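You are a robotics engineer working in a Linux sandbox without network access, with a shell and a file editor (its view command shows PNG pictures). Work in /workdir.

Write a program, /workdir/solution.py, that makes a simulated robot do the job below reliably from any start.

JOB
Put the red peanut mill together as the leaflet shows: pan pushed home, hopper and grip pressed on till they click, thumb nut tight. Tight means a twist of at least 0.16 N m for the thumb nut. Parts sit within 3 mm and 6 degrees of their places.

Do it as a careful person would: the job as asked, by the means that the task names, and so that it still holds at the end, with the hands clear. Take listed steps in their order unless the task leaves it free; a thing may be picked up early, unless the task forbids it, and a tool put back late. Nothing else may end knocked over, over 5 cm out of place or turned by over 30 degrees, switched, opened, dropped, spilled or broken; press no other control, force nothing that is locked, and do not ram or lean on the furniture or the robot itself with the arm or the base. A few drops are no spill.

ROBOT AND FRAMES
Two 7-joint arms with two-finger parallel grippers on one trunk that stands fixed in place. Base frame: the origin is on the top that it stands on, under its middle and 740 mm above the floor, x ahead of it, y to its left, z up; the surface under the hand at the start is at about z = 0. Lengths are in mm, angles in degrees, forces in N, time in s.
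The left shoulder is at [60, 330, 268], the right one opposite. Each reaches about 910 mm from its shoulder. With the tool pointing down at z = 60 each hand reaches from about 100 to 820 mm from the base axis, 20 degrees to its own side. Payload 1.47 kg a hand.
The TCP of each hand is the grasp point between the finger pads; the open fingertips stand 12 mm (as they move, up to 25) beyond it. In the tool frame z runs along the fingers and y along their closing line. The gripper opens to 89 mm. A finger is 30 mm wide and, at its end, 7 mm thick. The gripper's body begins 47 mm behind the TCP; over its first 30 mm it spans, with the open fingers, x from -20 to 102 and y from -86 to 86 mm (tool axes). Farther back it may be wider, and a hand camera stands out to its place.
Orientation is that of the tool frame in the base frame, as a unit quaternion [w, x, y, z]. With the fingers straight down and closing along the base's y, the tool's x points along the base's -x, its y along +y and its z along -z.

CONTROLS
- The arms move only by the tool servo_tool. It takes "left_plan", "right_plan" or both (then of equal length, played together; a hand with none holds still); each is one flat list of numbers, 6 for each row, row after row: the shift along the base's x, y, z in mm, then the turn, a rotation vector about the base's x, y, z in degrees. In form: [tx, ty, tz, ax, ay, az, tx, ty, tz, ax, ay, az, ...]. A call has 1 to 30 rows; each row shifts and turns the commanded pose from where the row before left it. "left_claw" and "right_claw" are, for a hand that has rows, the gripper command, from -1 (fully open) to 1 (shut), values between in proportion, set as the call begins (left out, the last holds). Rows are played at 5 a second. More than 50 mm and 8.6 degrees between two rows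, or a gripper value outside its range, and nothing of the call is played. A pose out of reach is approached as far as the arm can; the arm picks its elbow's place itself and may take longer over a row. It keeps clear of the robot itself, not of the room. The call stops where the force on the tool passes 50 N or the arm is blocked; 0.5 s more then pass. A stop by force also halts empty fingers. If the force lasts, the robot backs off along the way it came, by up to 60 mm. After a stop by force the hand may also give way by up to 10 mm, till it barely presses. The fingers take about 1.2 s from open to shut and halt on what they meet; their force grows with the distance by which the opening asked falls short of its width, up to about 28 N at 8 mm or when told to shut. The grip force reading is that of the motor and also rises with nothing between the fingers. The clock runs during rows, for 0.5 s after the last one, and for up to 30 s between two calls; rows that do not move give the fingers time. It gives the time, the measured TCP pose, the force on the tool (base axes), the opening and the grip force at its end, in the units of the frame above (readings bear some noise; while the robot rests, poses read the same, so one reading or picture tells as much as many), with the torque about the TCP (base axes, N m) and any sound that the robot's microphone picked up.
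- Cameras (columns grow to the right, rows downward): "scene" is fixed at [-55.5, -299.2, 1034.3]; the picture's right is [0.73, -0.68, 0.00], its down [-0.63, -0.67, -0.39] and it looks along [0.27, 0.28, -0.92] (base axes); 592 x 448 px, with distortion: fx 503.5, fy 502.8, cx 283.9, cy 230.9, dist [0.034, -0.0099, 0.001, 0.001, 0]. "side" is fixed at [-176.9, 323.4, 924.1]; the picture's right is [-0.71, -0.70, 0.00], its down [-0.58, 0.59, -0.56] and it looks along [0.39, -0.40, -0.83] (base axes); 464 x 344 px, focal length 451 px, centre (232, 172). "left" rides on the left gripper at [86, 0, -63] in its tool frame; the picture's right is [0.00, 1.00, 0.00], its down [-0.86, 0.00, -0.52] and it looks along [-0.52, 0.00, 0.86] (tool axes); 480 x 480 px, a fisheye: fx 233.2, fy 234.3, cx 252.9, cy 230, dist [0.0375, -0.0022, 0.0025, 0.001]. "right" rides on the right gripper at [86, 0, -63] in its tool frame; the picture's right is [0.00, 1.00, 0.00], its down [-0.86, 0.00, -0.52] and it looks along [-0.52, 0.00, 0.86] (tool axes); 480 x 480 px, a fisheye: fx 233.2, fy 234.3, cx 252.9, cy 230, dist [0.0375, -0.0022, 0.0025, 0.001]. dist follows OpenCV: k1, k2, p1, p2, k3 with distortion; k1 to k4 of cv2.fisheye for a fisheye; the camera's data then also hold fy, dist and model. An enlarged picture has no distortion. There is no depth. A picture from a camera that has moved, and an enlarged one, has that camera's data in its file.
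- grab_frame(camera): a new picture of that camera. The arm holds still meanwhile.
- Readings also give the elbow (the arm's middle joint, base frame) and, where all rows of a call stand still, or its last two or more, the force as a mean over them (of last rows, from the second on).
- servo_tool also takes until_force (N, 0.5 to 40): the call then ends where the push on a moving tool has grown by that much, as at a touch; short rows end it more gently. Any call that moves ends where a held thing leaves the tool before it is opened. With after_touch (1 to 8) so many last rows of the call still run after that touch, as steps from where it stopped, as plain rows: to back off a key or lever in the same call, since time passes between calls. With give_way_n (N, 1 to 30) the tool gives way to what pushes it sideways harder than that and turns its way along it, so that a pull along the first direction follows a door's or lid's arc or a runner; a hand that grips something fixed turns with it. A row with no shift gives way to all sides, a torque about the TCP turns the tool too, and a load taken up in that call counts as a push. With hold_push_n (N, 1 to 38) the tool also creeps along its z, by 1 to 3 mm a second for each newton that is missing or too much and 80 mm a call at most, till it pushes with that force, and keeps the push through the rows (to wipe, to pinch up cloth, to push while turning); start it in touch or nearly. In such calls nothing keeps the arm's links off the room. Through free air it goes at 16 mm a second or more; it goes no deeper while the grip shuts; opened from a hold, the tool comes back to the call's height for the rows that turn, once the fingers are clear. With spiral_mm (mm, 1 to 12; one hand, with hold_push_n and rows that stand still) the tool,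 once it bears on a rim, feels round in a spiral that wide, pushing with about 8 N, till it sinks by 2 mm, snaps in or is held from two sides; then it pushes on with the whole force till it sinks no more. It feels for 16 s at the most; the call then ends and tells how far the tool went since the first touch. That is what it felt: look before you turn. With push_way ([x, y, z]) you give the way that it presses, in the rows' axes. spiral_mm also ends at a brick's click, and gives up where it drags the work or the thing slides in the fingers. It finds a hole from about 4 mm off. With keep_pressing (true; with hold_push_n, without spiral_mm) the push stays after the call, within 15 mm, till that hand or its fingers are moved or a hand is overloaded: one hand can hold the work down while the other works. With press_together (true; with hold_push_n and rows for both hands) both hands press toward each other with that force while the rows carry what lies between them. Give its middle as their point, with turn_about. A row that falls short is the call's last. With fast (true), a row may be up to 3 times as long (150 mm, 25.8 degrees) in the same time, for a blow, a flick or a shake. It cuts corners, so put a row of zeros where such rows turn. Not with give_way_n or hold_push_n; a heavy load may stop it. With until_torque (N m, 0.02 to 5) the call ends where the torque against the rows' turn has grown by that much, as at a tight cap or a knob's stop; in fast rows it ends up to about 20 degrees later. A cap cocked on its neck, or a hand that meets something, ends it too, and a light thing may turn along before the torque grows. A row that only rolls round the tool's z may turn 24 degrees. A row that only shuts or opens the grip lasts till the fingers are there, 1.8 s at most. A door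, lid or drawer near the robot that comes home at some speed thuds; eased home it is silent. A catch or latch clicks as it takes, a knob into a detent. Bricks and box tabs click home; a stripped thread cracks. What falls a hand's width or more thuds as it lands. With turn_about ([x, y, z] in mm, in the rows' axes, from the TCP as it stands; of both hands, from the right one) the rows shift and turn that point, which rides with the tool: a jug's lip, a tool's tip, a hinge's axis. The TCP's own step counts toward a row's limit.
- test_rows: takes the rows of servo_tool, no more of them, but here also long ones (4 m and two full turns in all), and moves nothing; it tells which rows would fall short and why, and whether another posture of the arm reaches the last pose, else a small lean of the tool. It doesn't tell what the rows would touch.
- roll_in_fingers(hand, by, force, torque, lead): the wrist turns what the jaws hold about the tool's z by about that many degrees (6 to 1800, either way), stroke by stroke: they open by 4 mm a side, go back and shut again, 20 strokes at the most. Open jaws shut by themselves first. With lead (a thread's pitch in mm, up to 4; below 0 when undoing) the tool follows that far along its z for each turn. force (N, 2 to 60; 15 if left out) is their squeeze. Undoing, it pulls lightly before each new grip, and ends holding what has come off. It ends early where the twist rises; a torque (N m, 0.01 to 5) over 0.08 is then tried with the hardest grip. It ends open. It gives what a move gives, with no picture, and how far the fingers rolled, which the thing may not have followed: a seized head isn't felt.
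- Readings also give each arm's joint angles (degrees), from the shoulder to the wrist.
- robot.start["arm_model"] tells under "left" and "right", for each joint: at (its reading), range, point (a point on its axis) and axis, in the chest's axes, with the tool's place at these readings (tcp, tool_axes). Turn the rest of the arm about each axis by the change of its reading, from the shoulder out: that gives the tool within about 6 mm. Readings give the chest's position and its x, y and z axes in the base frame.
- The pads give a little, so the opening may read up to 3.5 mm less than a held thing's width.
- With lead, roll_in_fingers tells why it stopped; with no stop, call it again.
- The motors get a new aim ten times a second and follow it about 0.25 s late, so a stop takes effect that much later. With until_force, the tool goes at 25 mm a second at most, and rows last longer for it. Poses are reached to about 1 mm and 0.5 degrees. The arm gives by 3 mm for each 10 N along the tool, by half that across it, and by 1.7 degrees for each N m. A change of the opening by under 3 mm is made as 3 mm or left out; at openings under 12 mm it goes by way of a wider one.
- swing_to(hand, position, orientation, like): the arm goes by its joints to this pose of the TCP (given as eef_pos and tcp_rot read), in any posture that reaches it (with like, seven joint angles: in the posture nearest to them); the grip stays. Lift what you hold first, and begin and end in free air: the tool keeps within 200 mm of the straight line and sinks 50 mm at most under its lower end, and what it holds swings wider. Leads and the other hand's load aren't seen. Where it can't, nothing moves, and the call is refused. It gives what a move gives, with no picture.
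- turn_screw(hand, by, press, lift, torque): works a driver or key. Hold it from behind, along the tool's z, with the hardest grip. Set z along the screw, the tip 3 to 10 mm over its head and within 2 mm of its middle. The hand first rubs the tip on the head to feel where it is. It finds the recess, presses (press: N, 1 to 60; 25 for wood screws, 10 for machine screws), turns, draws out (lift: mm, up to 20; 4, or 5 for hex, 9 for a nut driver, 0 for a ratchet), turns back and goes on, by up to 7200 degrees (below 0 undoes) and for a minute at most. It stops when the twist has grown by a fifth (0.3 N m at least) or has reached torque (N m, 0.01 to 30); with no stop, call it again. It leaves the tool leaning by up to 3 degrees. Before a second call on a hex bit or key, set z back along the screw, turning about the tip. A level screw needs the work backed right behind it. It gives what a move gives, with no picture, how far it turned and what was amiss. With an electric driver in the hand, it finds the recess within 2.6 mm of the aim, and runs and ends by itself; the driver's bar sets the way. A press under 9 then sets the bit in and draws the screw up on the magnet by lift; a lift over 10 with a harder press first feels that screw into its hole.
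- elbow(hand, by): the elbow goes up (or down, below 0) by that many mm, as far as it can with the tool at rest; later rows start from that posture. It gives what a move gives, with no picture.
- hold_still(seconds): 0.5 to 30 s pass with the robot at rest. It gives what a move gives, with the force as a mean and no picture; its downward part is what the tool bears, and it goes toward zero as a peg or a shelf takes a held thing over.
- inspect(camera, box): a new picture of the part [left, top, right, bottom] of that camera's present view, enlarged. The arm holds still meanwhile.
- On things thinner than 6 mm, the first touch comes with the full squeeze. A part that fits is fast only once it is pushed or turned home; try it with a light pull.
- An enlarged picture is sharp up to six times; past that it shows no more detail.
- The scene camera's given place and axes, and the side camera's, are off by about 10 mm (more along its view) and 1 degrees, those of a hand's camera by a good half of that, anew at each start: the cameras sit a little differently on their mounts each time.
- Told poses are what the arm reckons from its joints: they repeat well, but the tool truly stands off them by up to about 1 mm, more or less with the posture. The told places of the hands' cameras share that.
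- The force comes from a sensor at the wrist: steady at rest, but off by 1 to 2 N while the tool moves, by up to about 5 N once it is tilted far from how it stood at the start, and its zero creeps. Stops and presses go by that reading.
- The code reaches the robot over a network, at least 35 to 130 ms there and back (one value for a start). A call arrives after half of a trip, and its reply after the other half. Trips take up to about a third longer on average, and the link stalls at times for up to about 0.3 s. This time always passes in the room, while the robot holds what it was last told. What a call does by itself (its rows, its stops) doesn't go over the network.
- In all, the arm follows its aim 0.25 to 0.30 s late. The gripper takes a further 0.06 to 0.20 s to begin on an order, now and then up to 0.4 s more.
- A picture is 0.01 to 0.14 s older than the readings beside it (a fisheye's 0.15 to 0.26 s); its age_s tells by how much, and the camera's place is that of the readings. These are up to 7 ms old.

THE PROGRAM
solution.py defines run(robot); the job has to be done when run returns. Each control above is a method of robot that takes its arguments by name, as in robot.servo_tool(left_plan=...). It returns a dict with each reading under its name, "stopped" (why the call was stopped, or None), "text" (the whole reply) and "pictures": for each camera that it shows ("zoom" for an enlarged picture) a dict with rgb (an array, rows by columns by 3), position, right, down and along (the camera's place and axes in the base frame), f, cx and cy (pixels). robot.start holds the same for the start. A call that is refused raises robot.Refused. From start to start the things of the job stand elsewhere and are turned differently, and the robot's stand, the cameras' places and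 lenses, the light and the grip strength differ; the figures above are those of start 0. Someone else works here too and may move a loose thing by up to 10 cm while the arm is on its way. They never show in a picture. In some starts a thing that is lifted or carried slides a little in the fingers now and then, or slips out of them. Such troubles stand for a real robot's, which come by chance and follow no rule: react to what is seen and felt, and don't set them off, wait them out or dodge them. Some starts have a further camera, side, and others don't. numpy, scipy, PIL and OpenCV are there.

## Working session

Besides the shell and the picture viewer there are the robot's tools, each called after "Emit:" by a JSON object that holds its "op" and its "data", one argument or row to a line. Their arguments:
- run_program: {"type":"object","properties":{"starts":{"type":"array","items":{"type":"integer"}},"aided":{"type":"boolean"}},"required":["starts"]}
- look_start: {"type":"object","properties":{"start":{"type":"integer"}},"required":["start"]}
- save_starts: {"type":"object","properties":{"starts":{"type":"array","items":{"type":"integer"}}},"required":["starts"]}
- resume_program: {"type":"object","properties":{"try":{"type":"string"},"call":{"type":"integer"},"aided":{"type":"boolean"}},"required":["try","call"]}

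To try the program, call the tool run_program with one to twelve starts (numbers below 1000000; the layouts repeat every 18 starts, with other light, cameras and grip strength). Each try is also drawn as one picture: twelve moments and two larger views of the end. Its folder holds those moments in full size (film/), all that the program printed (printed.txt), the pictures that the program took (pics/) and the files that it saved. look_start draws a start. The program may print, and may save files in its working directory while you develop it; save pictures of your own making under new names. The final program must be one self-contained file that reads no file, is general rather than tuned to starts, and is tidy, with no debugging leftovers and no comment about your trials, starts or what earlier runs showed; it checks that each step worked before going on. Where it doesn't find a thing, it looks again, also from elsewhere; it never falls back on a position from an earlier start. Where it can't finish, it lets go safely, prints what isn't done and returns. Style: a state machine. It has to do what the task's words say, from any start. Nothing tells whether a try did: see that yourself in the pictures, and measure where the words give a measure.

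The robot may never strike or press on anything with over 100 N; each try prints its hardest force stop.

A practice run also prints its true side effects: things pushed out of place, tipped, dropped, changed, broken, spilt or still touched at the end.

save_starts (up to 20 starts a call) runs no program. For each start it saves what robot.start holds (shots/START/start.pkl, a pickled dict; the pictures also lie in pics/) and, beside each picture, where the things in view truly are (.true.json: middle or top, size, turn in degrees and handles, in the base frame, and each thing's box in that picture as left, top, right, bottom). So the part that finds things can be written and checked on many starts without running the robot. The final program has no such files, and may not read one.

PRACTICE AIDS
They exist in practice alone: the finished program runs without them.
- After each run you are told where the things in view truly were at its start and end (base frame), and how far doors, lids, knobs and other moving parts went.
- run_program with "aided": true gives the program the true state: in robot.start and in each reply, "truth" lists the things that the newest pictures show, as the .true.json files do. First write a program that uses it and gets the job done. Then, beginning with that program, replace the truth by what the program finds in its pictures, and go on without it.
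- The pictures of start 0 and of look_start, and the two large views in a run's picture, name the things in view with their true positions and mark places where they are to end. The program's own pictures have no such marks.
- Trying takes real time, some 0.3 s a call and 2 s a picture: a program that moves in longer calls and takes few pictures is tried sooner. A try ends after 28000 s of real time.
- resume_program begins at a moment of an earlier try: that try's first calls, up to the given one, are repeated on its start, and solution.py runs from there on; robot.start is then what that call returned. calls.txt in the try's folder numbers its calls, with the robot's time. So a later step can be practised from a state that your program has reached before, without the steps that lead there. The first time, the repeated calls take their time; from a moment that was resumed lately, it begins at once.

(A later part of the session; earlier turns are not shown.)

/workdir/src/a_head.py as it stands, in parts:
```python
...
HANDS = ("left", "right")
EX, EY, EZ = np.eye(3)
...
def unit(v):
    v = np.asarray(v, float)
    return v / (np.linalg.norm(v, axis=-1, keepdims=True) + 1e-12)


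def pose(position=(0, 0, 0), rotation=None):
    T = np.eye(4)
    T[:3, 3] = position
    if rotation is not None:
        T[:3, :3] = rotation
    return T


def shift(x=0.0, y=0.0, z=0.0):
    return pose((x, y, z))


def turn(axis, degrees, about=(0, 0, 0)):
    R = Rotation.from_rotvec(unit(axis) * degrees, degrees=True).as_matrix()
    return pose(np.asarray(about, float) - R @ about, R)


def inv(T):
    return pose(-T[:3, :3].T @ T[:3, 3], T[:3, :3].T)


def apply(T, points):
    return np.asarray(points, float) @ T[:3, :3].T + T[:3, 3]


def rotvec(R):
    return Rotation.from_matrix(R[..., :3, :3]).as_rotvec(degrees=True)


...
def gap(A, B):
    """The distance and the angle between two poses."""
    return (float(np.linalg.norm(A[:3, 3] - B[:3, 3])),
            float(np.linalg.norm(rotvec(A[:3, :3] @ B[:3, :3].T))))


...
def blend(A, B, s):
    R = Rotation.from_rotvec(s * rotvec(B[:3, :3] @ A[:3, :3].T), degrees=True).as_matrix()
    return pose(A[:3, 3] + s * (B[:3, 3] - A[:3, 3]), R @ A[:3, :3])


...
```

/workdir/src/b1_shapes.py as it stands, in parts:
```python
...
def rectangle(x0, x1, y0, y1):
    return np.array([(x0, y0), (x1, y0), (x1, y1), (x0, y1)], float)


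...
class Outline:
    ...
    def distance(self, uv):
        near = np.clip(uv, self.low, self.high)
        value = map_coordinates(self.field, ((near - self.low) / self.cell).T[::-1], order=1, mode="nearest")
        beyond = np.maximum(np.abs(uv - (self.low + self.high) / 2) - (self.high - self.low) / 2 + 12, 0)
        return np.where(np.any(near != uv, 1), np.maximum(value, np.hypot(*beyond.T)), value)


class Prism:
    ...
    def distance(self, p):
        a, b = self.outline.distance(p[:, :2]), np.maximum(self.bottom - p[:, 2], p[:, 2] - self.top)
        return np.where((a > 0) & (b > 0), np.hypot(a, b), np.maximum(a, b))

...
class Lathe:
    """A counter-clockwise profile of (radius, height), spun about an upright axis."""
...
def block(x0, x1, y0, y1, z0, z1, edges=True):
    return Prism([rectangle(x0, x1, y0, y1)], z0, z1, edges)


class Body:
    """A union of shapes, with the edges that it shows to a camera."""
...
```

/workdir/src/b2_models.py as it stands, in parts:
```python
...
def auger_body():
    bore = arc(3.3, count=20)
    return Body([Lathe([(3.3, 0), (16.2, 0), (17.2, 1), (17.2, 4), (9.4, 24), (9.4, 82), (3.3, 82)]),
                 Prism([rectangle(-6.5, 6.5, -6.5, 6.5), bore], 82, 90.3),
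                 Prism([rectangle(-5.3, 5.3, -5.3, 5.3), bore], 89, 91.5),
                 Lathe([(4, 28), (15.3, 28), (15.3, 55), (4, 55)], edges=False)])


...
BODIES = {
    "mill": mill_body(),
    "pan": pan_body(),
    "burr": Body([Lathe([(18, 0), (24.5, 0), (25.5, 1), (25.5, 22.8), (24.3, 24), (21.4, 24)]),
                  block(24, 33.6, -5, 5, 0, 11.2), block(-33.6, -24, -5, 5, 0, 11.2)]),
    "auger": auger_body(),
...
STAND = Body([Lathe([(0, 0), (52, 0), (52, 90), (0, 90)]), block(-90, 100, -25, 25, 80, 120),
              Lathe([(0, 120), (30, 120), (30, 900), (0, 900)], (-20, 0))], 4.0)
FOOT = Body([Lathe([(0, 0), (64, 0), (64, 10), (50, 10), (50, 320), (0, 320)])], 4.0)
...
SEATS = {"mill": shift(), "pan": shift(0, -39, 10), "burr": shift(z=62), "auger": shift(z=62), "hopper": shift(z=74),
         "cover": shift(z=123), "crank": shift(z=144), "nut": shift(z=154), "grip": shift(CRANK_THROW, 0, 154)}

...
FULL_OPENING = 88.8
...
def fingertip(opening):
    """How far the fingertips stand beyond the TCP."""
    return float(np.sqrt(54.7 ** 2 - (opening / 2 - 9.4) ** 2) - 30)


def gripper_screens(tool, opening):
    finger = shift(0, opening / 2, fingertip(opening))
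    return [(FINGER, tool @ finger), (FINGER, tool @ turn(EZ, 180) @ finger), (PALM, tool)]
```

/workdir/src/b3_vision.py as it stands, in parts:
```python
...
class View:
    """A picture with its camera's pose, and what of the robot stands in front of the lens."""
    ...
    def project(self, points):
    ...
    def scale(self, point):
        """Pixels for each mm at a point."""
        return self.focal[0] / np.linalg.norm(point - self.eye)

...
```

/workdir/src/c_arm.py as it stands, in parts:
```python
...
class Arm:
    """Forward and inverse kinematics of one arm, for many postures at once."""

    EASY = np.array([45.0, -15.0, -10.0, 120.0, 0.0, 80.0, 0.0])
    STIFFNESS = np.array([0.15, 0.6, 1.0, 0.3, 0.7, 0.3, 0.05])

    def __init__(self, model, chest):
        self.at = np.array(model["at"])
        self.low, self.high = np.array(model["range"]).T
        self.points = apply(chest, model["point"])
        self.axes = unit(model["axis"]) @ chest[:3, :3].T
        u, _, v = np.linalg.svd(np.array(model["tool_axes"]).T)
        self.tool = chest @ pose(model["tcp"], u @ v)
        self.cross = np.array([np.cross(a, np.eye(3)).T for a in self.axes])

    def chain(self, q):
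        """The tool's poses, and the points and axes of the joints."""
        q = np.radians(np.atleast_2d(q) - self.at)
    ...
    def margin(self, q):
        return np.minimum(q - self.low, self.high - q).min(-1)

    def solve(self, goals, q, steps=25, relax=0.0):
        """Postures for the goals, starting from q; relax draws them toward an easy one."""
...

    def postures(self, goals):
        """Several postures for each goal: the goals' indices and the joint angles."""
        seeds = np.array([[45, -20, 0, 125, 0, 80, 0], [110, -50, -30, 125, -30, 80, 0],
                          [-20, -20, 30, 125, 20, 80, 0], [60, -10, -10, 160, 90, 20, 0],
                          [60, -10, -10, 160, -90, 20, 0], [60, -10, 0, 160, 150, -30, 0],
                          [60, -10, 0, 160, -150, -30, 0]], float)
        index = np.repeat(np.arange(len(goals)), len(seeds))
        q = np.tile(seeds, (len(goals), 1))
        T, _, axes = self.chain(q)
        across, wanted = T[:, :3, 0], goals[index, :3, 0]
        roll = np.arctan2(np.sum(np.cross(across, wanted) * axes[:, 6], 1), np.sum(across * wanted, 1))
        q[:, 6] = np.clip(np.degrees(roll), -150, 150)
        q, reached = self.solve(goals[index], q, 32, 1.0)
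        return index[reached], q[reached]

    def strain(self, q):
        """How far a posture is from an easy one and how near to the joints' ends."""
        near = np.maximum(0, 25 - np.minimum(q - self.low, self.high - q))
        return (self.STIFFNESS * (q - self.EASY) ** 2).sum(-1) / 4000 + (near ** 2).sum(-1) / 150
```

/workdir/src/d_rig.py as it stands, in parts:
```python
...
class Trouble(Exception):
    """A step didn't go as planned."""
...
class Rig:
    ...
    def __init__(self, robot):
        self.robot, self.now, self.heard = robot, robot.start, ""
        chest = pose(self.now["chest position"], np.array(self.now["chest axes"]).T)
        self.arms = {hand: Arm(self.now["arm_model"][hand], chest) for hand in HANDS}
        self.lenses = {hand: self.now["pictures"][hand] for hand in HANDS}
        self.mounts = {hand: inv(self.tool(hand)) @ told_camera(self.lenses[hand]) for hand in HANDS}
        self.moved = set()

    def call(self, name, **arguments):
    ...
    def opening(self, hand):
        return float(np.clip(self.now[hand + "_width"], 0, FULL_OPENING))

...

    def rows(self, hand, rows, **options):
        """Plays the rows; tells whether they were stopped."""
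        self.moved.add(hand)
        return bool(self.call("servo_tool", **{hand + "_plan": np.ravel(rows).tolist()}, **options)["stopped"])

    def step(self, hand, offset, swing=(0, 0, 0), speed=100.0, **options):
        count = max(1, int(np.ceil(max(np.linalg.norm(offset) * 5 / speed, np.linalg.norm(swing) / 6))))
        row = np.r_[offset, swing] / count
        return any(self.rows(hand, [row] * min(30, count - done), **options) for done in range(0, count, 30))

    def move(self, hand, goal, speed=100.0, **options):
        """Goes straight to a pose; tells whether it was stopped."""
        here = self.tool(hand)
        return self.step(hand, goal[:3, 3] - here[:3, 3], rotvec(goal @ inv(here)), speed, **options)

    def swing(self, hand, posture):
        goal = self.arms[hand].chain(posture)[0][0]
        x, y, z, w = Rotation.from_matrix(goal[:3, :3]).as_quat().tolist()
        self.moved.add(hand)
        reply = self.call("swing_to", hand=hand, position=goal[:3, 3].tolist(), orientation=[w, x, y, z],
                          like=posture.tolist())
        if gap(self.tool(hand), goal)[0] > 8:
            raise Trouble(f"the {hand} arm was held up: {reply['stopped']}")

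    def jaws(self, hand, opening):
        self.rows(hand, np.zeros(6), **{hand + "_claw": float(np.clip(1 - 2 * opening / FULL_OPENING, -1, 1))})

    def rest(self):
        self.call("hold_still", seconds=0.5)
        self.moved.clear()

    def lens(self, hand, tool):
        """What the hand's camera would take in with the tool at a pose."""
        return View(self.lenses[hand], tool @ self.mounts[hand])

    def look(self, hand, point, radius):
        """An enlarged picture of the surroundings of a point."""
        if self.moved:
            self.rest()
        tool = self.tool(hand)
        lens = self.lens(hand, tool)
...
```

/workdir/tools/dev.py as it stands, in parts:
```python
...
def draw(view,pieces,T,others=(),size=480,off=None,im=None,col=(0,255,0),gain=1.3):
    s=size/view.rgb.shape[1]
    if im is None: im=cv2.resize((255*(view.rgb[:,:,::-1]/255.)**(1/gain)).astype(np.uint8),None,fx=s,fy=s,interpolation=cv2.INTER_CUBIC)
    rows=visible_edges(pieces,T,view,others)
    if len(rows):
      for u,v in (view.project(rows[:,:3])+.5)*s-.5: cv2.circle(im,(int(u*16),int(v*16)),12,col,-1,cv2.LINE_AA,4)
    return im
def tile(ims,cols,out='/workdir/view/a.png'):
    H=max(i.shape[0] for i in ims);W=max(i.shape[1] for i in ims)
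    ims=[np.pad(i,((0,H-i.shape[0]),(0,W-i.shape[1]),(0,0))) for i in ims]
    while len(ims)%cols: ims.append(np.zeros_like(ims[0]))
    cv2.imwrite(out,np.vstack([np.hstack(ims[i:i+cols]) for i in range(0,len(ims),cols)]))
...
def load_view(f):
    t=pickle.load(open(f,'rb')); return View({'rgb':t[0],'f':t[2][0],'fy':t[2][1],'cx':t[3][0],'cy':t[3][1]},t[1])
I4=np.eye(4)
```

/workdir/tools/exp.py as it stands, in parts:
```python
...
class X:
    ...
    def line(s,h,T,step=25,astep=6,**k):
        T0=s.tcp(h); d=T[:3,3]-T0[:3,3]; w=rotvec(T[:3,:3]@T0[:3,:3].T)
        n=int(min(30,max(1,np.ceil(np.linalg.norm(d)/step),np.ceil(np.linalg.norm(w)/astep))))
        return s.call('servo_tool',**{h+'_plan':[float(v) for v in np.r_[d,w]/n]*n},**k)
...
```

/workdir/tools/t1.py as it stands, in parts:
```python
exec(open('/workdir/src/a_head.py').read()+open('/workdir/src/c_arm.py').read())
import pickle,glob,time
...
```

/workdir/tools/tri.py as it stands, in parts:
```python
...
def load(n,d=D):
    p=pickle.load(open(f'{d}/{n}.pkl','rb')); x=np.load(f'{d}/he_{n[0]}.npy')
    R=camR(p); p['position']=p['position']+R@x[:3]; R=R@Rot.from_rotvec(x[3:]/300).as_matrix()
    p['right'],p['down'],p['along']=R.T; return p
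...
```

```bash
cd /workdir; cat > /tmp/t.py <<'EOF'
exec(open('/workdir/tools/dev.py').read())
L=pose((558-96.5,-130,0))@turn(EZ,1)@turn(EX,90)
ims=[]
for i in range(6):
    v=load_view(f'runs/016_start0/v{i}.pkl')
    ims.append(draw(v,[(STAND,I4),(FOOT,shift(60,-330)),(FOOT,shift(60,330)),(BODIES['leaflet'],L)],I4,size=600)[::-1,::-1])
tile(ims,3)
EOF
python /tmp/t.py
```

```text
(no output)
```

View /workdir/view/a.png

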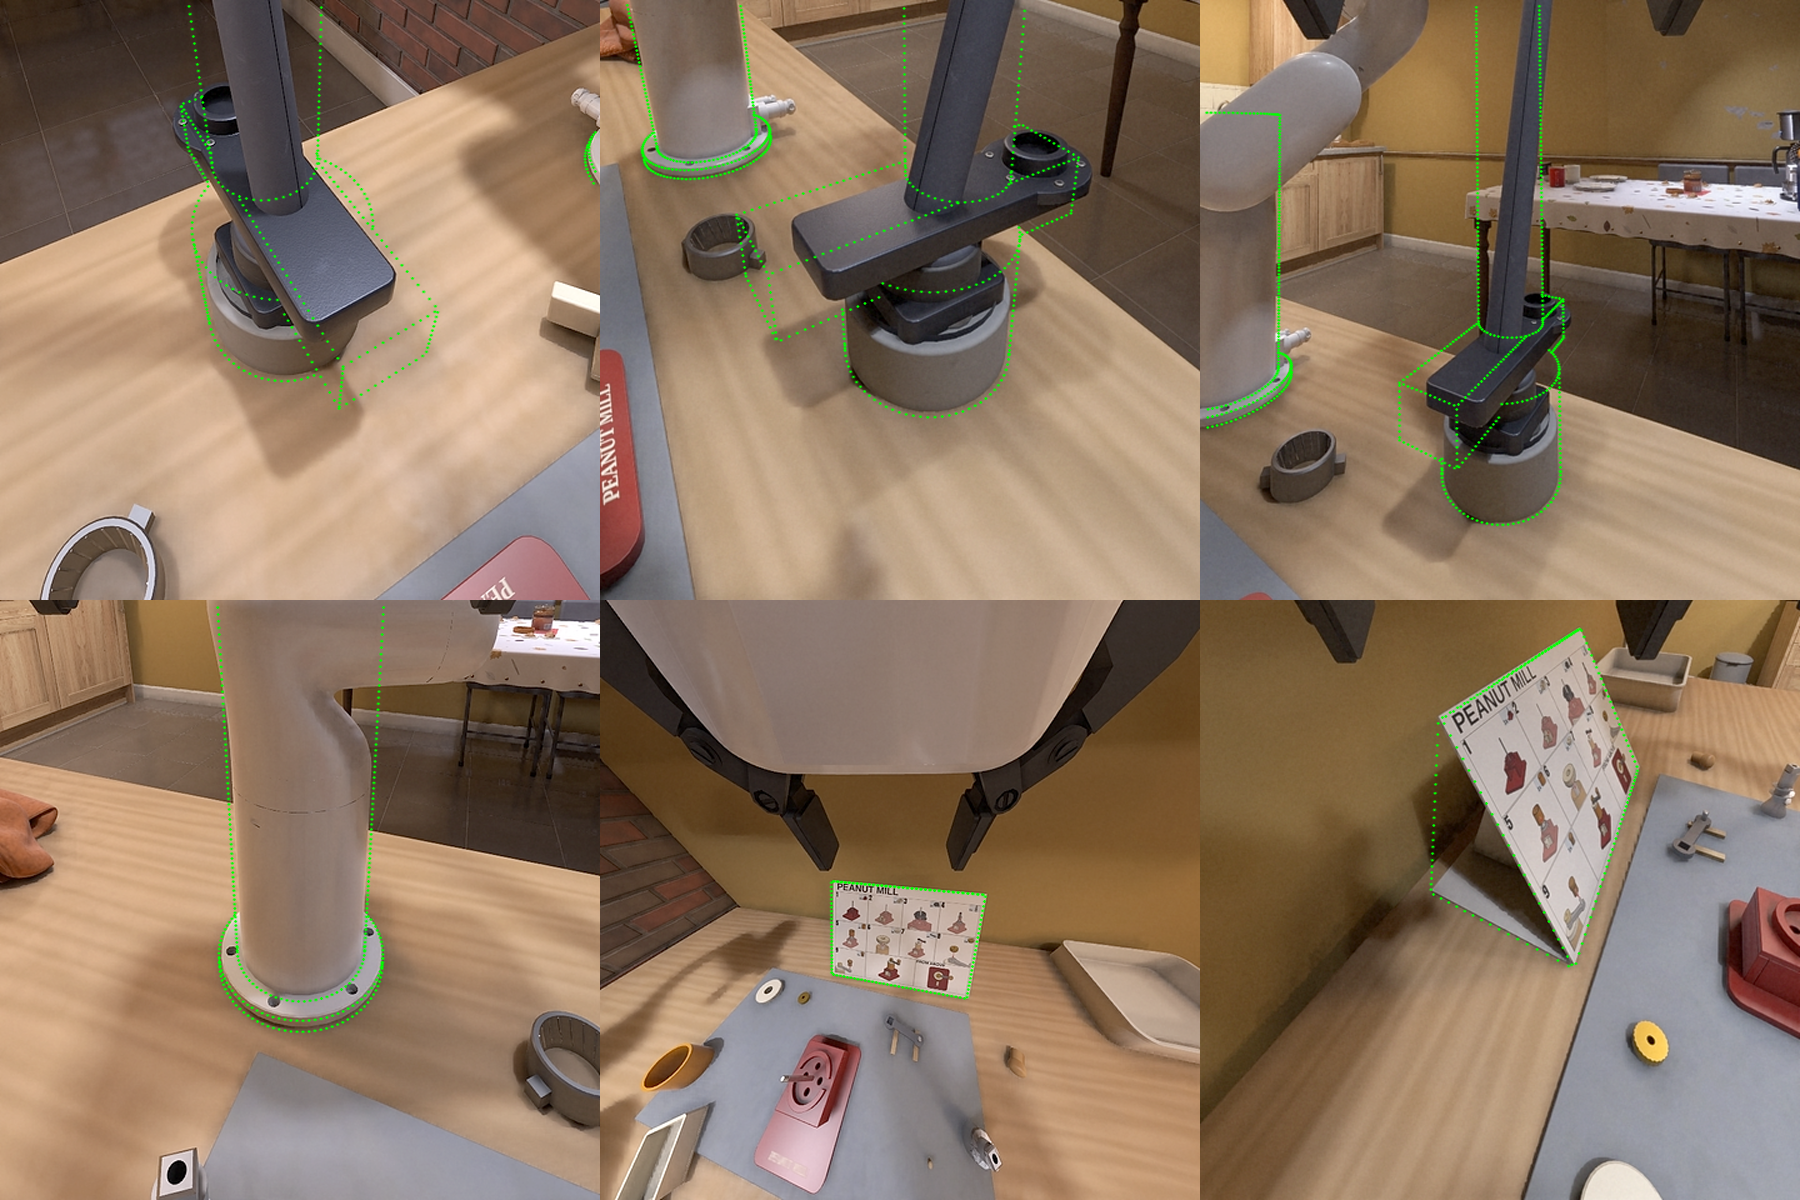

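```bash
cd /workdir; python - <<'EOF'
s=open('/workdir/src/b2_models.py').read()
a=s.index('STAND = '); b=s.index('FOOT = ')
s=s[:a]+'''STAND = Body([Lathe([(0, 0), (52, 0), (52, 50), (36, 76), (24, 100), (0, 100)]), block(-115, 80, -27, 27, 100, 121),
              Lathe([(0, 120), (20, 120), (24, 300), (45, 700), (0, 700)], (-14, 0))], 4.0)
'''+s[b:]
s=s.replace('''Prism([rectangle(-6.5, 6.5, -6.5, 6.5), bore], 82, 90.3),
                 Prism([rectangle(-5.3, 5.3, -5.3, 5.3), bore], 89, 91.5),''','''Prism([rectangle(-6.5, 6.5, -6.5, 6.5), bore], 81.3, 89.8),
                 Prism([rectangle(-5.3, 5.3, -5.3, 5.3), bore], 89, 91),''').replace("(9.4, 82), (3.3, 82)","(9.4, 81.3), (3.3, 81.3)")
s=s.replace('"crank": shift(z=144)','"crank": shift(z=143.3)')
open('/workdir/src/b2_models.py','w').write(s)
s=open('/workdir/src/c_arm.py').read()
a=s.index('    def postures'); b=s.index('    def strain')
s=s[:a]+'''    def postures(self, goals):
        """Several postures for each goal: the goals' indices and the joint angles."""
        index = np.repeat(np.arange(len(goals)), len(self.SEEDS))
        q = np.tile(self.SEEDS, (len(goals), 1))
        wrist = goals[index, :3, 3] - 200 * goals[index, :3, 2] - self.points[0]
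        q[:, 0] += np.degrees(np.arctan2(wrist[:, 1], wrist[:, 0])) * self.axes[0, 2]
        T, _, axes = self.chain(q)
        across, wanted = T[:, :3, 0], goals[index, :3, 0]
        roll = np.arctan2(np.sum(np.cross(across, wanted) * axes[:, 6], 1), np.sum(across * wanted, 1))
        q[:, 6] = np.clip(np.degrees(roll), -150, 150)
        q, reached = self.solve(goals[index], q, 28, 1.0)
        return index[reached], q[reached]

    def balls(self, q):
        """The tool's poses, and spheres round the links from the shoulder to the flange."""
        T, p, axes = self.chain(q)
        forearm, last = unit(axes[:, 4] * np.sum(axes[:, 4] * (p[:, 4] - p[:, 3]), 1)[:, None]), T[:, :3, 2]
        centres = ([p[:, 1] + t * (p[:, 2] - p[:, 1]) for t in (0, 0.35, 0.7)] + [p[:, 3]] +
                   [p[:, 4] - s * forearm for s in (290, 210, 135, 65, 0)] + [p[:, 6] - s * last for s in (95, 35)])
        radii = np.broadcast_to(np.array([80, 72, 68, 85, 62, 54, 52, 52, 58, 48, 46])[:, None], (len(T), 11, 1))
        return T, np.concatenate([np.stack(centres, 1), radii], 2)

'''+s[b:]
s=s.replace('''    STIFFNESS = np.array([0.15, 0.6, 1.0, 0.3, 0.7, 0.3, 0.05])
''','''    STIFFNESS = np.array([0.15, 0.6, 1.0, 0.3, 0.7, 0.3, 0.05])
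    LIMITS = np.array([(-120, 170), (-105, 105), (-170, 170), (20, 174), (-175, 175), (-70, 140), (-175, 175)]).T
    SEEDS = np.array([[0, -20, 0, 125, 0, 80, 0], [50, -50, -60, 125, -40, 80, 0], [-50, -50, 60, 125, 40, 80, 0],
                      [0, -10, 0, 150, 100, 60, 0], [0, -10, 0, 150, -100, 60, 0],
                      [0, -10, 0, 155, 150, -30, 0], [0, -10, 0, 155, -150, -30, 0]], float)
''')
s=s.replace('''        self.low, self.high = np.array(model["range"]).T
''','''        self.low, self.high = np.clip(np.array(model["range"]).T, *self.LIMITS)
''')
open('/workdir/src/c_arm.py','w').write(s)
s=open('/workdir/src/d_rig.py').read()
s=s.replace('''        self.moved = set()
''','''        self.aims = {hand: self.tool(hand) for hand in HANDS}
        self.settled = False
''')
a=s.index('    def rows'); 
s=s[:a]+'''    def rows(self, hand, rows, **options):
        """Plays the rows; tells whether they were stopped."""
        self.settled = False
        return bool(self.call("servo_tool", **{hand + "_plan": np.ravel(rows).tolist()}, **options)["stopped"])

    def step(self, hand, offset, swing=(0, 0, 0), speed=100.0, **options):
        """Shifts and turns the commanded pose; tells whether that was stopped."""
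        count = max(1, int(np.ceil(max(np.linalg.norm(offset) * 5 / speed, np.linalg.norm(swing) / 6))))
        row = np.r_[offset, swing] / count
        stopped = any(self.rows(hand, [row] * min(30, count - done), **options) for done in range(0, count, 30))
        aim = self.aims[hand]
        aim = pose(aim[:3, 3] + offset, turn(swing, np.linalg.norm(swing))[:3, :3] @ aim[:3, :3])
        self.aims[hand] = self.tool(hand) if stopped else aim
        return stopped

    def move(self, hand, goal, speed=100.0, **options):
        """Goes straight to a pose, making up for some of the last miss; tells whether it was stopped."""
        here = self.aims[hand] = blend(self.aims[hand], self.tool(hand), 0.3)
        return self.step(hand, goal[:3, 3] - here[:3, 3], rotvec(goal @ inv(here)), speed, **options)

    def swing(self, hand, posture):
        goal = self.arms[hand].chain(posture)[0][0]
        x, y, z, w = Rotation.from_matrix(goal[:3, :3]).as_quat().tolist()
        self.settled = False
        reply = self.call("swing_to", hand=hand, position=goal[:3, 3].tolist(), orientation=[w, x, y, z],
                          like=posture.tolist())
        self.aims[hand] = goal
        if gap(self.tool(hand), goal)[0] > 5:
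            self.aims[hand] = self.tool(hand)
            raise Trouble(f"the {hand} arm was held up: {reply['stopped']}")

    def jaws(self, hand, opening):
        self.rows(hand, np.zeros(6), **{hand + "_claw": float(np.clip(1 - 2 * opening / FULL_OPENING, -1, 1))})

    def rest(self):
        if not self.settled:
            self.call("hold_still", seconds=0.5)
        self.settled = True

    def look(self, hand, point, radius):
        """An enlarged picture of the surroundings of a point."""
        self.rest()
        tool = self.tool(hand)
        lens = View(self.lenses[hand], tool @ self.mounts[hand])
        size = np.array(lens.rgb.shape[1::-1])
        half = np.clip(radius * lens.scale(point), size.min() / 12, size.min() / 3.6)
        middle = np.clip(lens.project(point)[0], half, size - half)
        box = np.rint(np.r_[middle - half, middle + half]).astype(int).tolist()
        picture = self.call("inspect", camera=hand, box=box)["pictures"]["zoom"]
        screens = [screen for each in HANDS for screen in gripper_screens(self.tool(each), self.opening(each))]
        return View(picture, lens.camera, screens)
'''
open('/workdir/src/d_rig.py','w').write(s)
EOF
cat > src/e_space.py <<'EOF'


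# ---------------------------------------------------------------- keeping clear

def fill(x0, x1, y0, y1, z0, z1, radius, margin):
    """Rows of a centre and a radius: spheres that fill a box, and a margin round it."""
    rows = [np.linspace(a + 0.8 * radius, b - 0.8 * radius, 1 + int(np.ceil((b - a - 1.6 * radius) / 1.4 / radius)))
            if b - a > 2 * radius else [(a + b) / 2] for a, b in ((x0, x1), (y0, y1), (z0, z1))]
    return np.array([(*centre, radius + margin) for centre in itertools.product(*rows)])


PAD_BALLS = np.vstack([fill(-15, 15, 0, 7, -9, 0, 3.5, 0.3), fill(-15, 15, 0, 12.5, -38, -7, 6.25, 0.5)])
SHELL_BALLS = np.vstack([fill(-24, 28, -52, 52, -72, -47, 9, 2), fill(-32, 34, -54, 54, -160, -68, 22, 3),
                         fill(73, 110, -13, 13, -102, -63, 10, 4), fill(35, 75, -12, 12, -130, -95, 14, 3),
                         fill(-57, -30, -25, 25, -125, -80, 13.5, 3), fill(-38, 38, -52, 52, -185, -145, 25, 3)])
HULL_BALLS = np.array([(0, 25, -5, 38), (0, -25, -5, 38), (0, 50, -60, 42), (0, -50, -60, 42), (0, 0, -115, 66),
                       (88, 0, -84, 34), (-42, 0, -102, 36), (0, 0, -165, 54)], float)


def gripper_balls(opening):
    tip = fingertip(opening)
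    knuckle = np.array([0, np.interp(opening, (0, 44, 89), (39, 58, 74)), np.interp(opening, (0, 44, 89), (-42, -52, -68))])
    links = np.linspace((0, opening / 2 + 15, tip - 40), knuckle, 4)
    finger = np.vstack([PAD_BALLS + (0, opening / 2, tip, 0), np.c_[links, np.full(4, 15.0)]])
    return np.vstack([finger, finger * (1, -1, 1, 1), SHELL_BALLS])


def body_balls(body):
    balls = fill(*np.ravel([body.low, body.high], "F"), 5.5, 1)
    return balls[body.distance(balls[:, :3]) < 2]


def carried(poses, balls):
    """The spheres at each of the poses."""
    poses = np.reshape(poses, (-1, 4, 4))
    centres = balls[:, :3] @ poses[:, :3, :3].transpose(0, 2, 1) + poses[:, None, :3, 3]
    return np.concatenate([centres, np.broadcast_to(balls[:, 3:], (len(poses), len(balls), 1))], 2)


def room_among(things, balls):
    """For each set of spheres, how far it is from the things (body, pose), up to 25 mm."""
    centres, radii = balls[..., :3].reshape(-1, 3), balls[..., 3].ravel()
    room = np.full(len(radii), 25.0)
    for group in (np.flatnonzero(radii <= 18), np.flatnonzero(radii > 18)):
        if len(group):
            points, size = centres[group], radii[group]
            limit = size.max() + 25
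            low, high = points.min(0) - limit, points.max(0) + limit
            for body, at in things:
                middle, half = apply(at, body.centre), np.abs(at[:3, :3]) @ (body.high - body.centre)
                if np.all((middle + half > low) & (middle - half < high)):
                    room[group] = np.minimum(room[group], body.distance(apply(inv(at), points), limit) - size)
    return room.reshape(balls.shape[:2]).min(1)


def room_between(balls, others):
    """For each set of spheres, how far it is from the other spheres."""
    others = others if others.ndim == 3 else others[None]
    apart = np.linalg.norm(balls[:, :, None, :3] - others[:, None, :, :3], axis=3)
    return (apart - balls[:, :, None, 3] - others[:, None, :, 3]).min((1, 2))


def whole_arm(arm, q):
    tools, links = arm.balls(q)
    return np.concatenate([links, carried(tools, HULL_BALLS)], 1)


def arm_room(arm, q, things):
    """How far the links are from the things, and the wrist and hand from the upper arm."""
    balls = whole_arm(arm, q)
    return np.minimum(room_among(things, balls[:, 3:11]), room_between(balls[:, 8:], balls[:, :3]) + 10)


def reach(arm, ways, things):
    """For each way (poses that the tool goes through) the least strain, and the posture to begin it in."""
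    costs, firsts = np.full(len(ways), np.inf), np.zeros((len(ways), 7))
    wrists = ways[:, :, :3, 3] - 200 * ways[:, :, :3, 2]
    near = np.flatnonzero(np.linalg.norm(wrists - arm.points[0], axis=2).max(1) < 720)
    if not len(near):
        return costs, firsts
    index, first = arm.postures(ways[near, 0])
    index, q, cost = near[index], first, np.zeros(len(first))
    for station in range(ways.shape[1]):
        if not len(q):
            return costs, firsts
        q, reached = arm.solve(ways[index, station], q, 8)
        room = arm_room(arm, q, things)
        cost = np.maximum(cost, arm.strain(q) + np.maximum(0, 20 - room) / 15)
        good = reached & (arm.margin(q) > 4) & (room > 3)
        index, first, q, cost = index[good], first[good], q[good], cost[good]
    order = np.argsort(-cost)
    costs[index[order]], firsts[index[order]] = cost[order], first[order]
    return costs, firsts


class Router:
    """Finds swings that take an arm from one posture to another, clear of the things and the other arm."""

    def __init__(self, arm, things, balls, other):
        self.arm, self.things, self.balls, self.other = arm, things, balls, other

    def room(self, q):
        hand = room_among(self.things, carried(self.arm.chain(q)[0], self.balls))
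        apart = room_between(whole_arm(self.arm, q), self.other)
        return np.min([hand, arm_room(self.arm, q, self.things) + 8, apart], 0)

    def clear(self, a, b):
        """Whether the swing keeps its distance; near its ends it needs no more than they have."""
        for spacing in (12.0, 1.5):
            q = np.linspace(a, b, 3 + int(np.abs(b - a).max() / spacing))
            room, tcp = self.room(q), self.arm.chain(q)[0][:, :3, 3]
            needed = [room[end] - 2 + 0.12 * np.linalg.norm(tcp - tcp[end], axis=1) for end in (0, -1)]
            if np.any(room < np.minimum(np.minimum(*needed), 16)):
                return False
        return True

    def raised(self, q, heights):
        tool = self.arm.chain(q)[0][0]
        higher, reached = self.arm.solve(np.array([shift(z=h) @ tool for h in heights]), q, 16, 0.3)
        return [each for each in higher[reached & (self.room(higher) > 12)] if self.clear(q, each)]

    def pieces(self, a, b):
        """The swing cut into pieces that neither sag nor stray far from a straight line."""
        tcp = self.arm.chain(np.linspace(a, b, 13))[0][:, :3, 3]
        stray = np.linalg.norm(np.cross(tcp - tcp[0], unit(tcp[-1] - tcp[0])), axis=1).max()
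        if stray < 120 and tcp[:, 2].min() > min(tcp[0, 2], tcp[-1, 2]) - 25 and np.abs(b - a).max() < 170:
            return [b]
        return self.pieces(a, (a + b) / 2) + self.pieces((a + b) / 2, b)

    def stops(self, start, goal):
        """Lists of postures to go by, the plainest first."""
        yield []
        ups, downs = (self.raised(q, (50, 110, 190, 280)) for q in (start, goal))
        pairs = itertools.product([[]] + [[q] for q in ups], [[]] + [[q] for q in downs])
        lifts = sorted((a + b for a, b in pairs), key=lambda way: sum(self.arm.chain(q)[0][0, 2, 3] for q in way))
        yield from lifts[1:]
        a, b = (ups or [start])[-1], (downs or [goal])[-1]
        middles = (a + b) / 2 + np.random.default_rng(0).normal(size=(300, 7)) * (35, 25, 25, 25, 35, 30, 40)
        middles = middles[(self.arm.margin(middles) > 3) & (self.room(middles) > 20)]
        for middle in sorted(middles, key=lambda q: np.linalg.norm(q - (a + b) / 2))[:60]:
            yield ups[-1:] + [middle] + downs[-1:]

    def route(self, start, goal):
        for stops in self.stops(start, goal):
            legs = list(itertools.pairwise([start, *stops, goal]))
            if all(self.clear(*leg) for leg in legs):
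                return [q for leg in legs for q in self.pieces(*leg)]
        return None
EOF
python --version; cat > /tmp/t.py <<'EOF'
exec(open('/workdir/tools/dev.py').read())
print(len(gripper_balls(30)),{k:len(body_balls(b)) for k,b in BODIES.items() if k in SEATS and k!='mill'})
ims=[]
for i in range(3):
    v=load_view(f'runs/016_start0/v{i}.pkl')
    ims.append(draw(v,[(STAND,I4)],I4,size=450)[::-1,::-1])
for f in ('runs/014_start0/grip_bo.pkl','runs/011_start0/crank_bo.pkl','runs/010_start0/cover_bo.pkl'):
    v=load_view(f); t=pickle.load(open(f,'rb')); tool=t[4][5]; w=2*(inv(tool)@t[4][3])[1,3]
    im=cv2.resize(v.rgb[:,:,::-1],(450,450)); s=450/480
    for b in carried(tool,gripper_balls(w))[0]:
        u=v.project(b[:3])[0]*s; cv2.circle(im,(int(u[0]),int(u[1])),int(b[3]*v.scale(b[:3])*s),(0,255,0),1)
    ims.append(im[::-1,::-1])
tile(ims,3)
EOF
python /tmp/t.py
```

```text
Python 3.13.15
200 {'pan': 238, 'burr': 76, 'auger': 188, 'hopper': 224, 'cover': 160, 'crank': 76, 'nut': 32, 'grip': 72}
```

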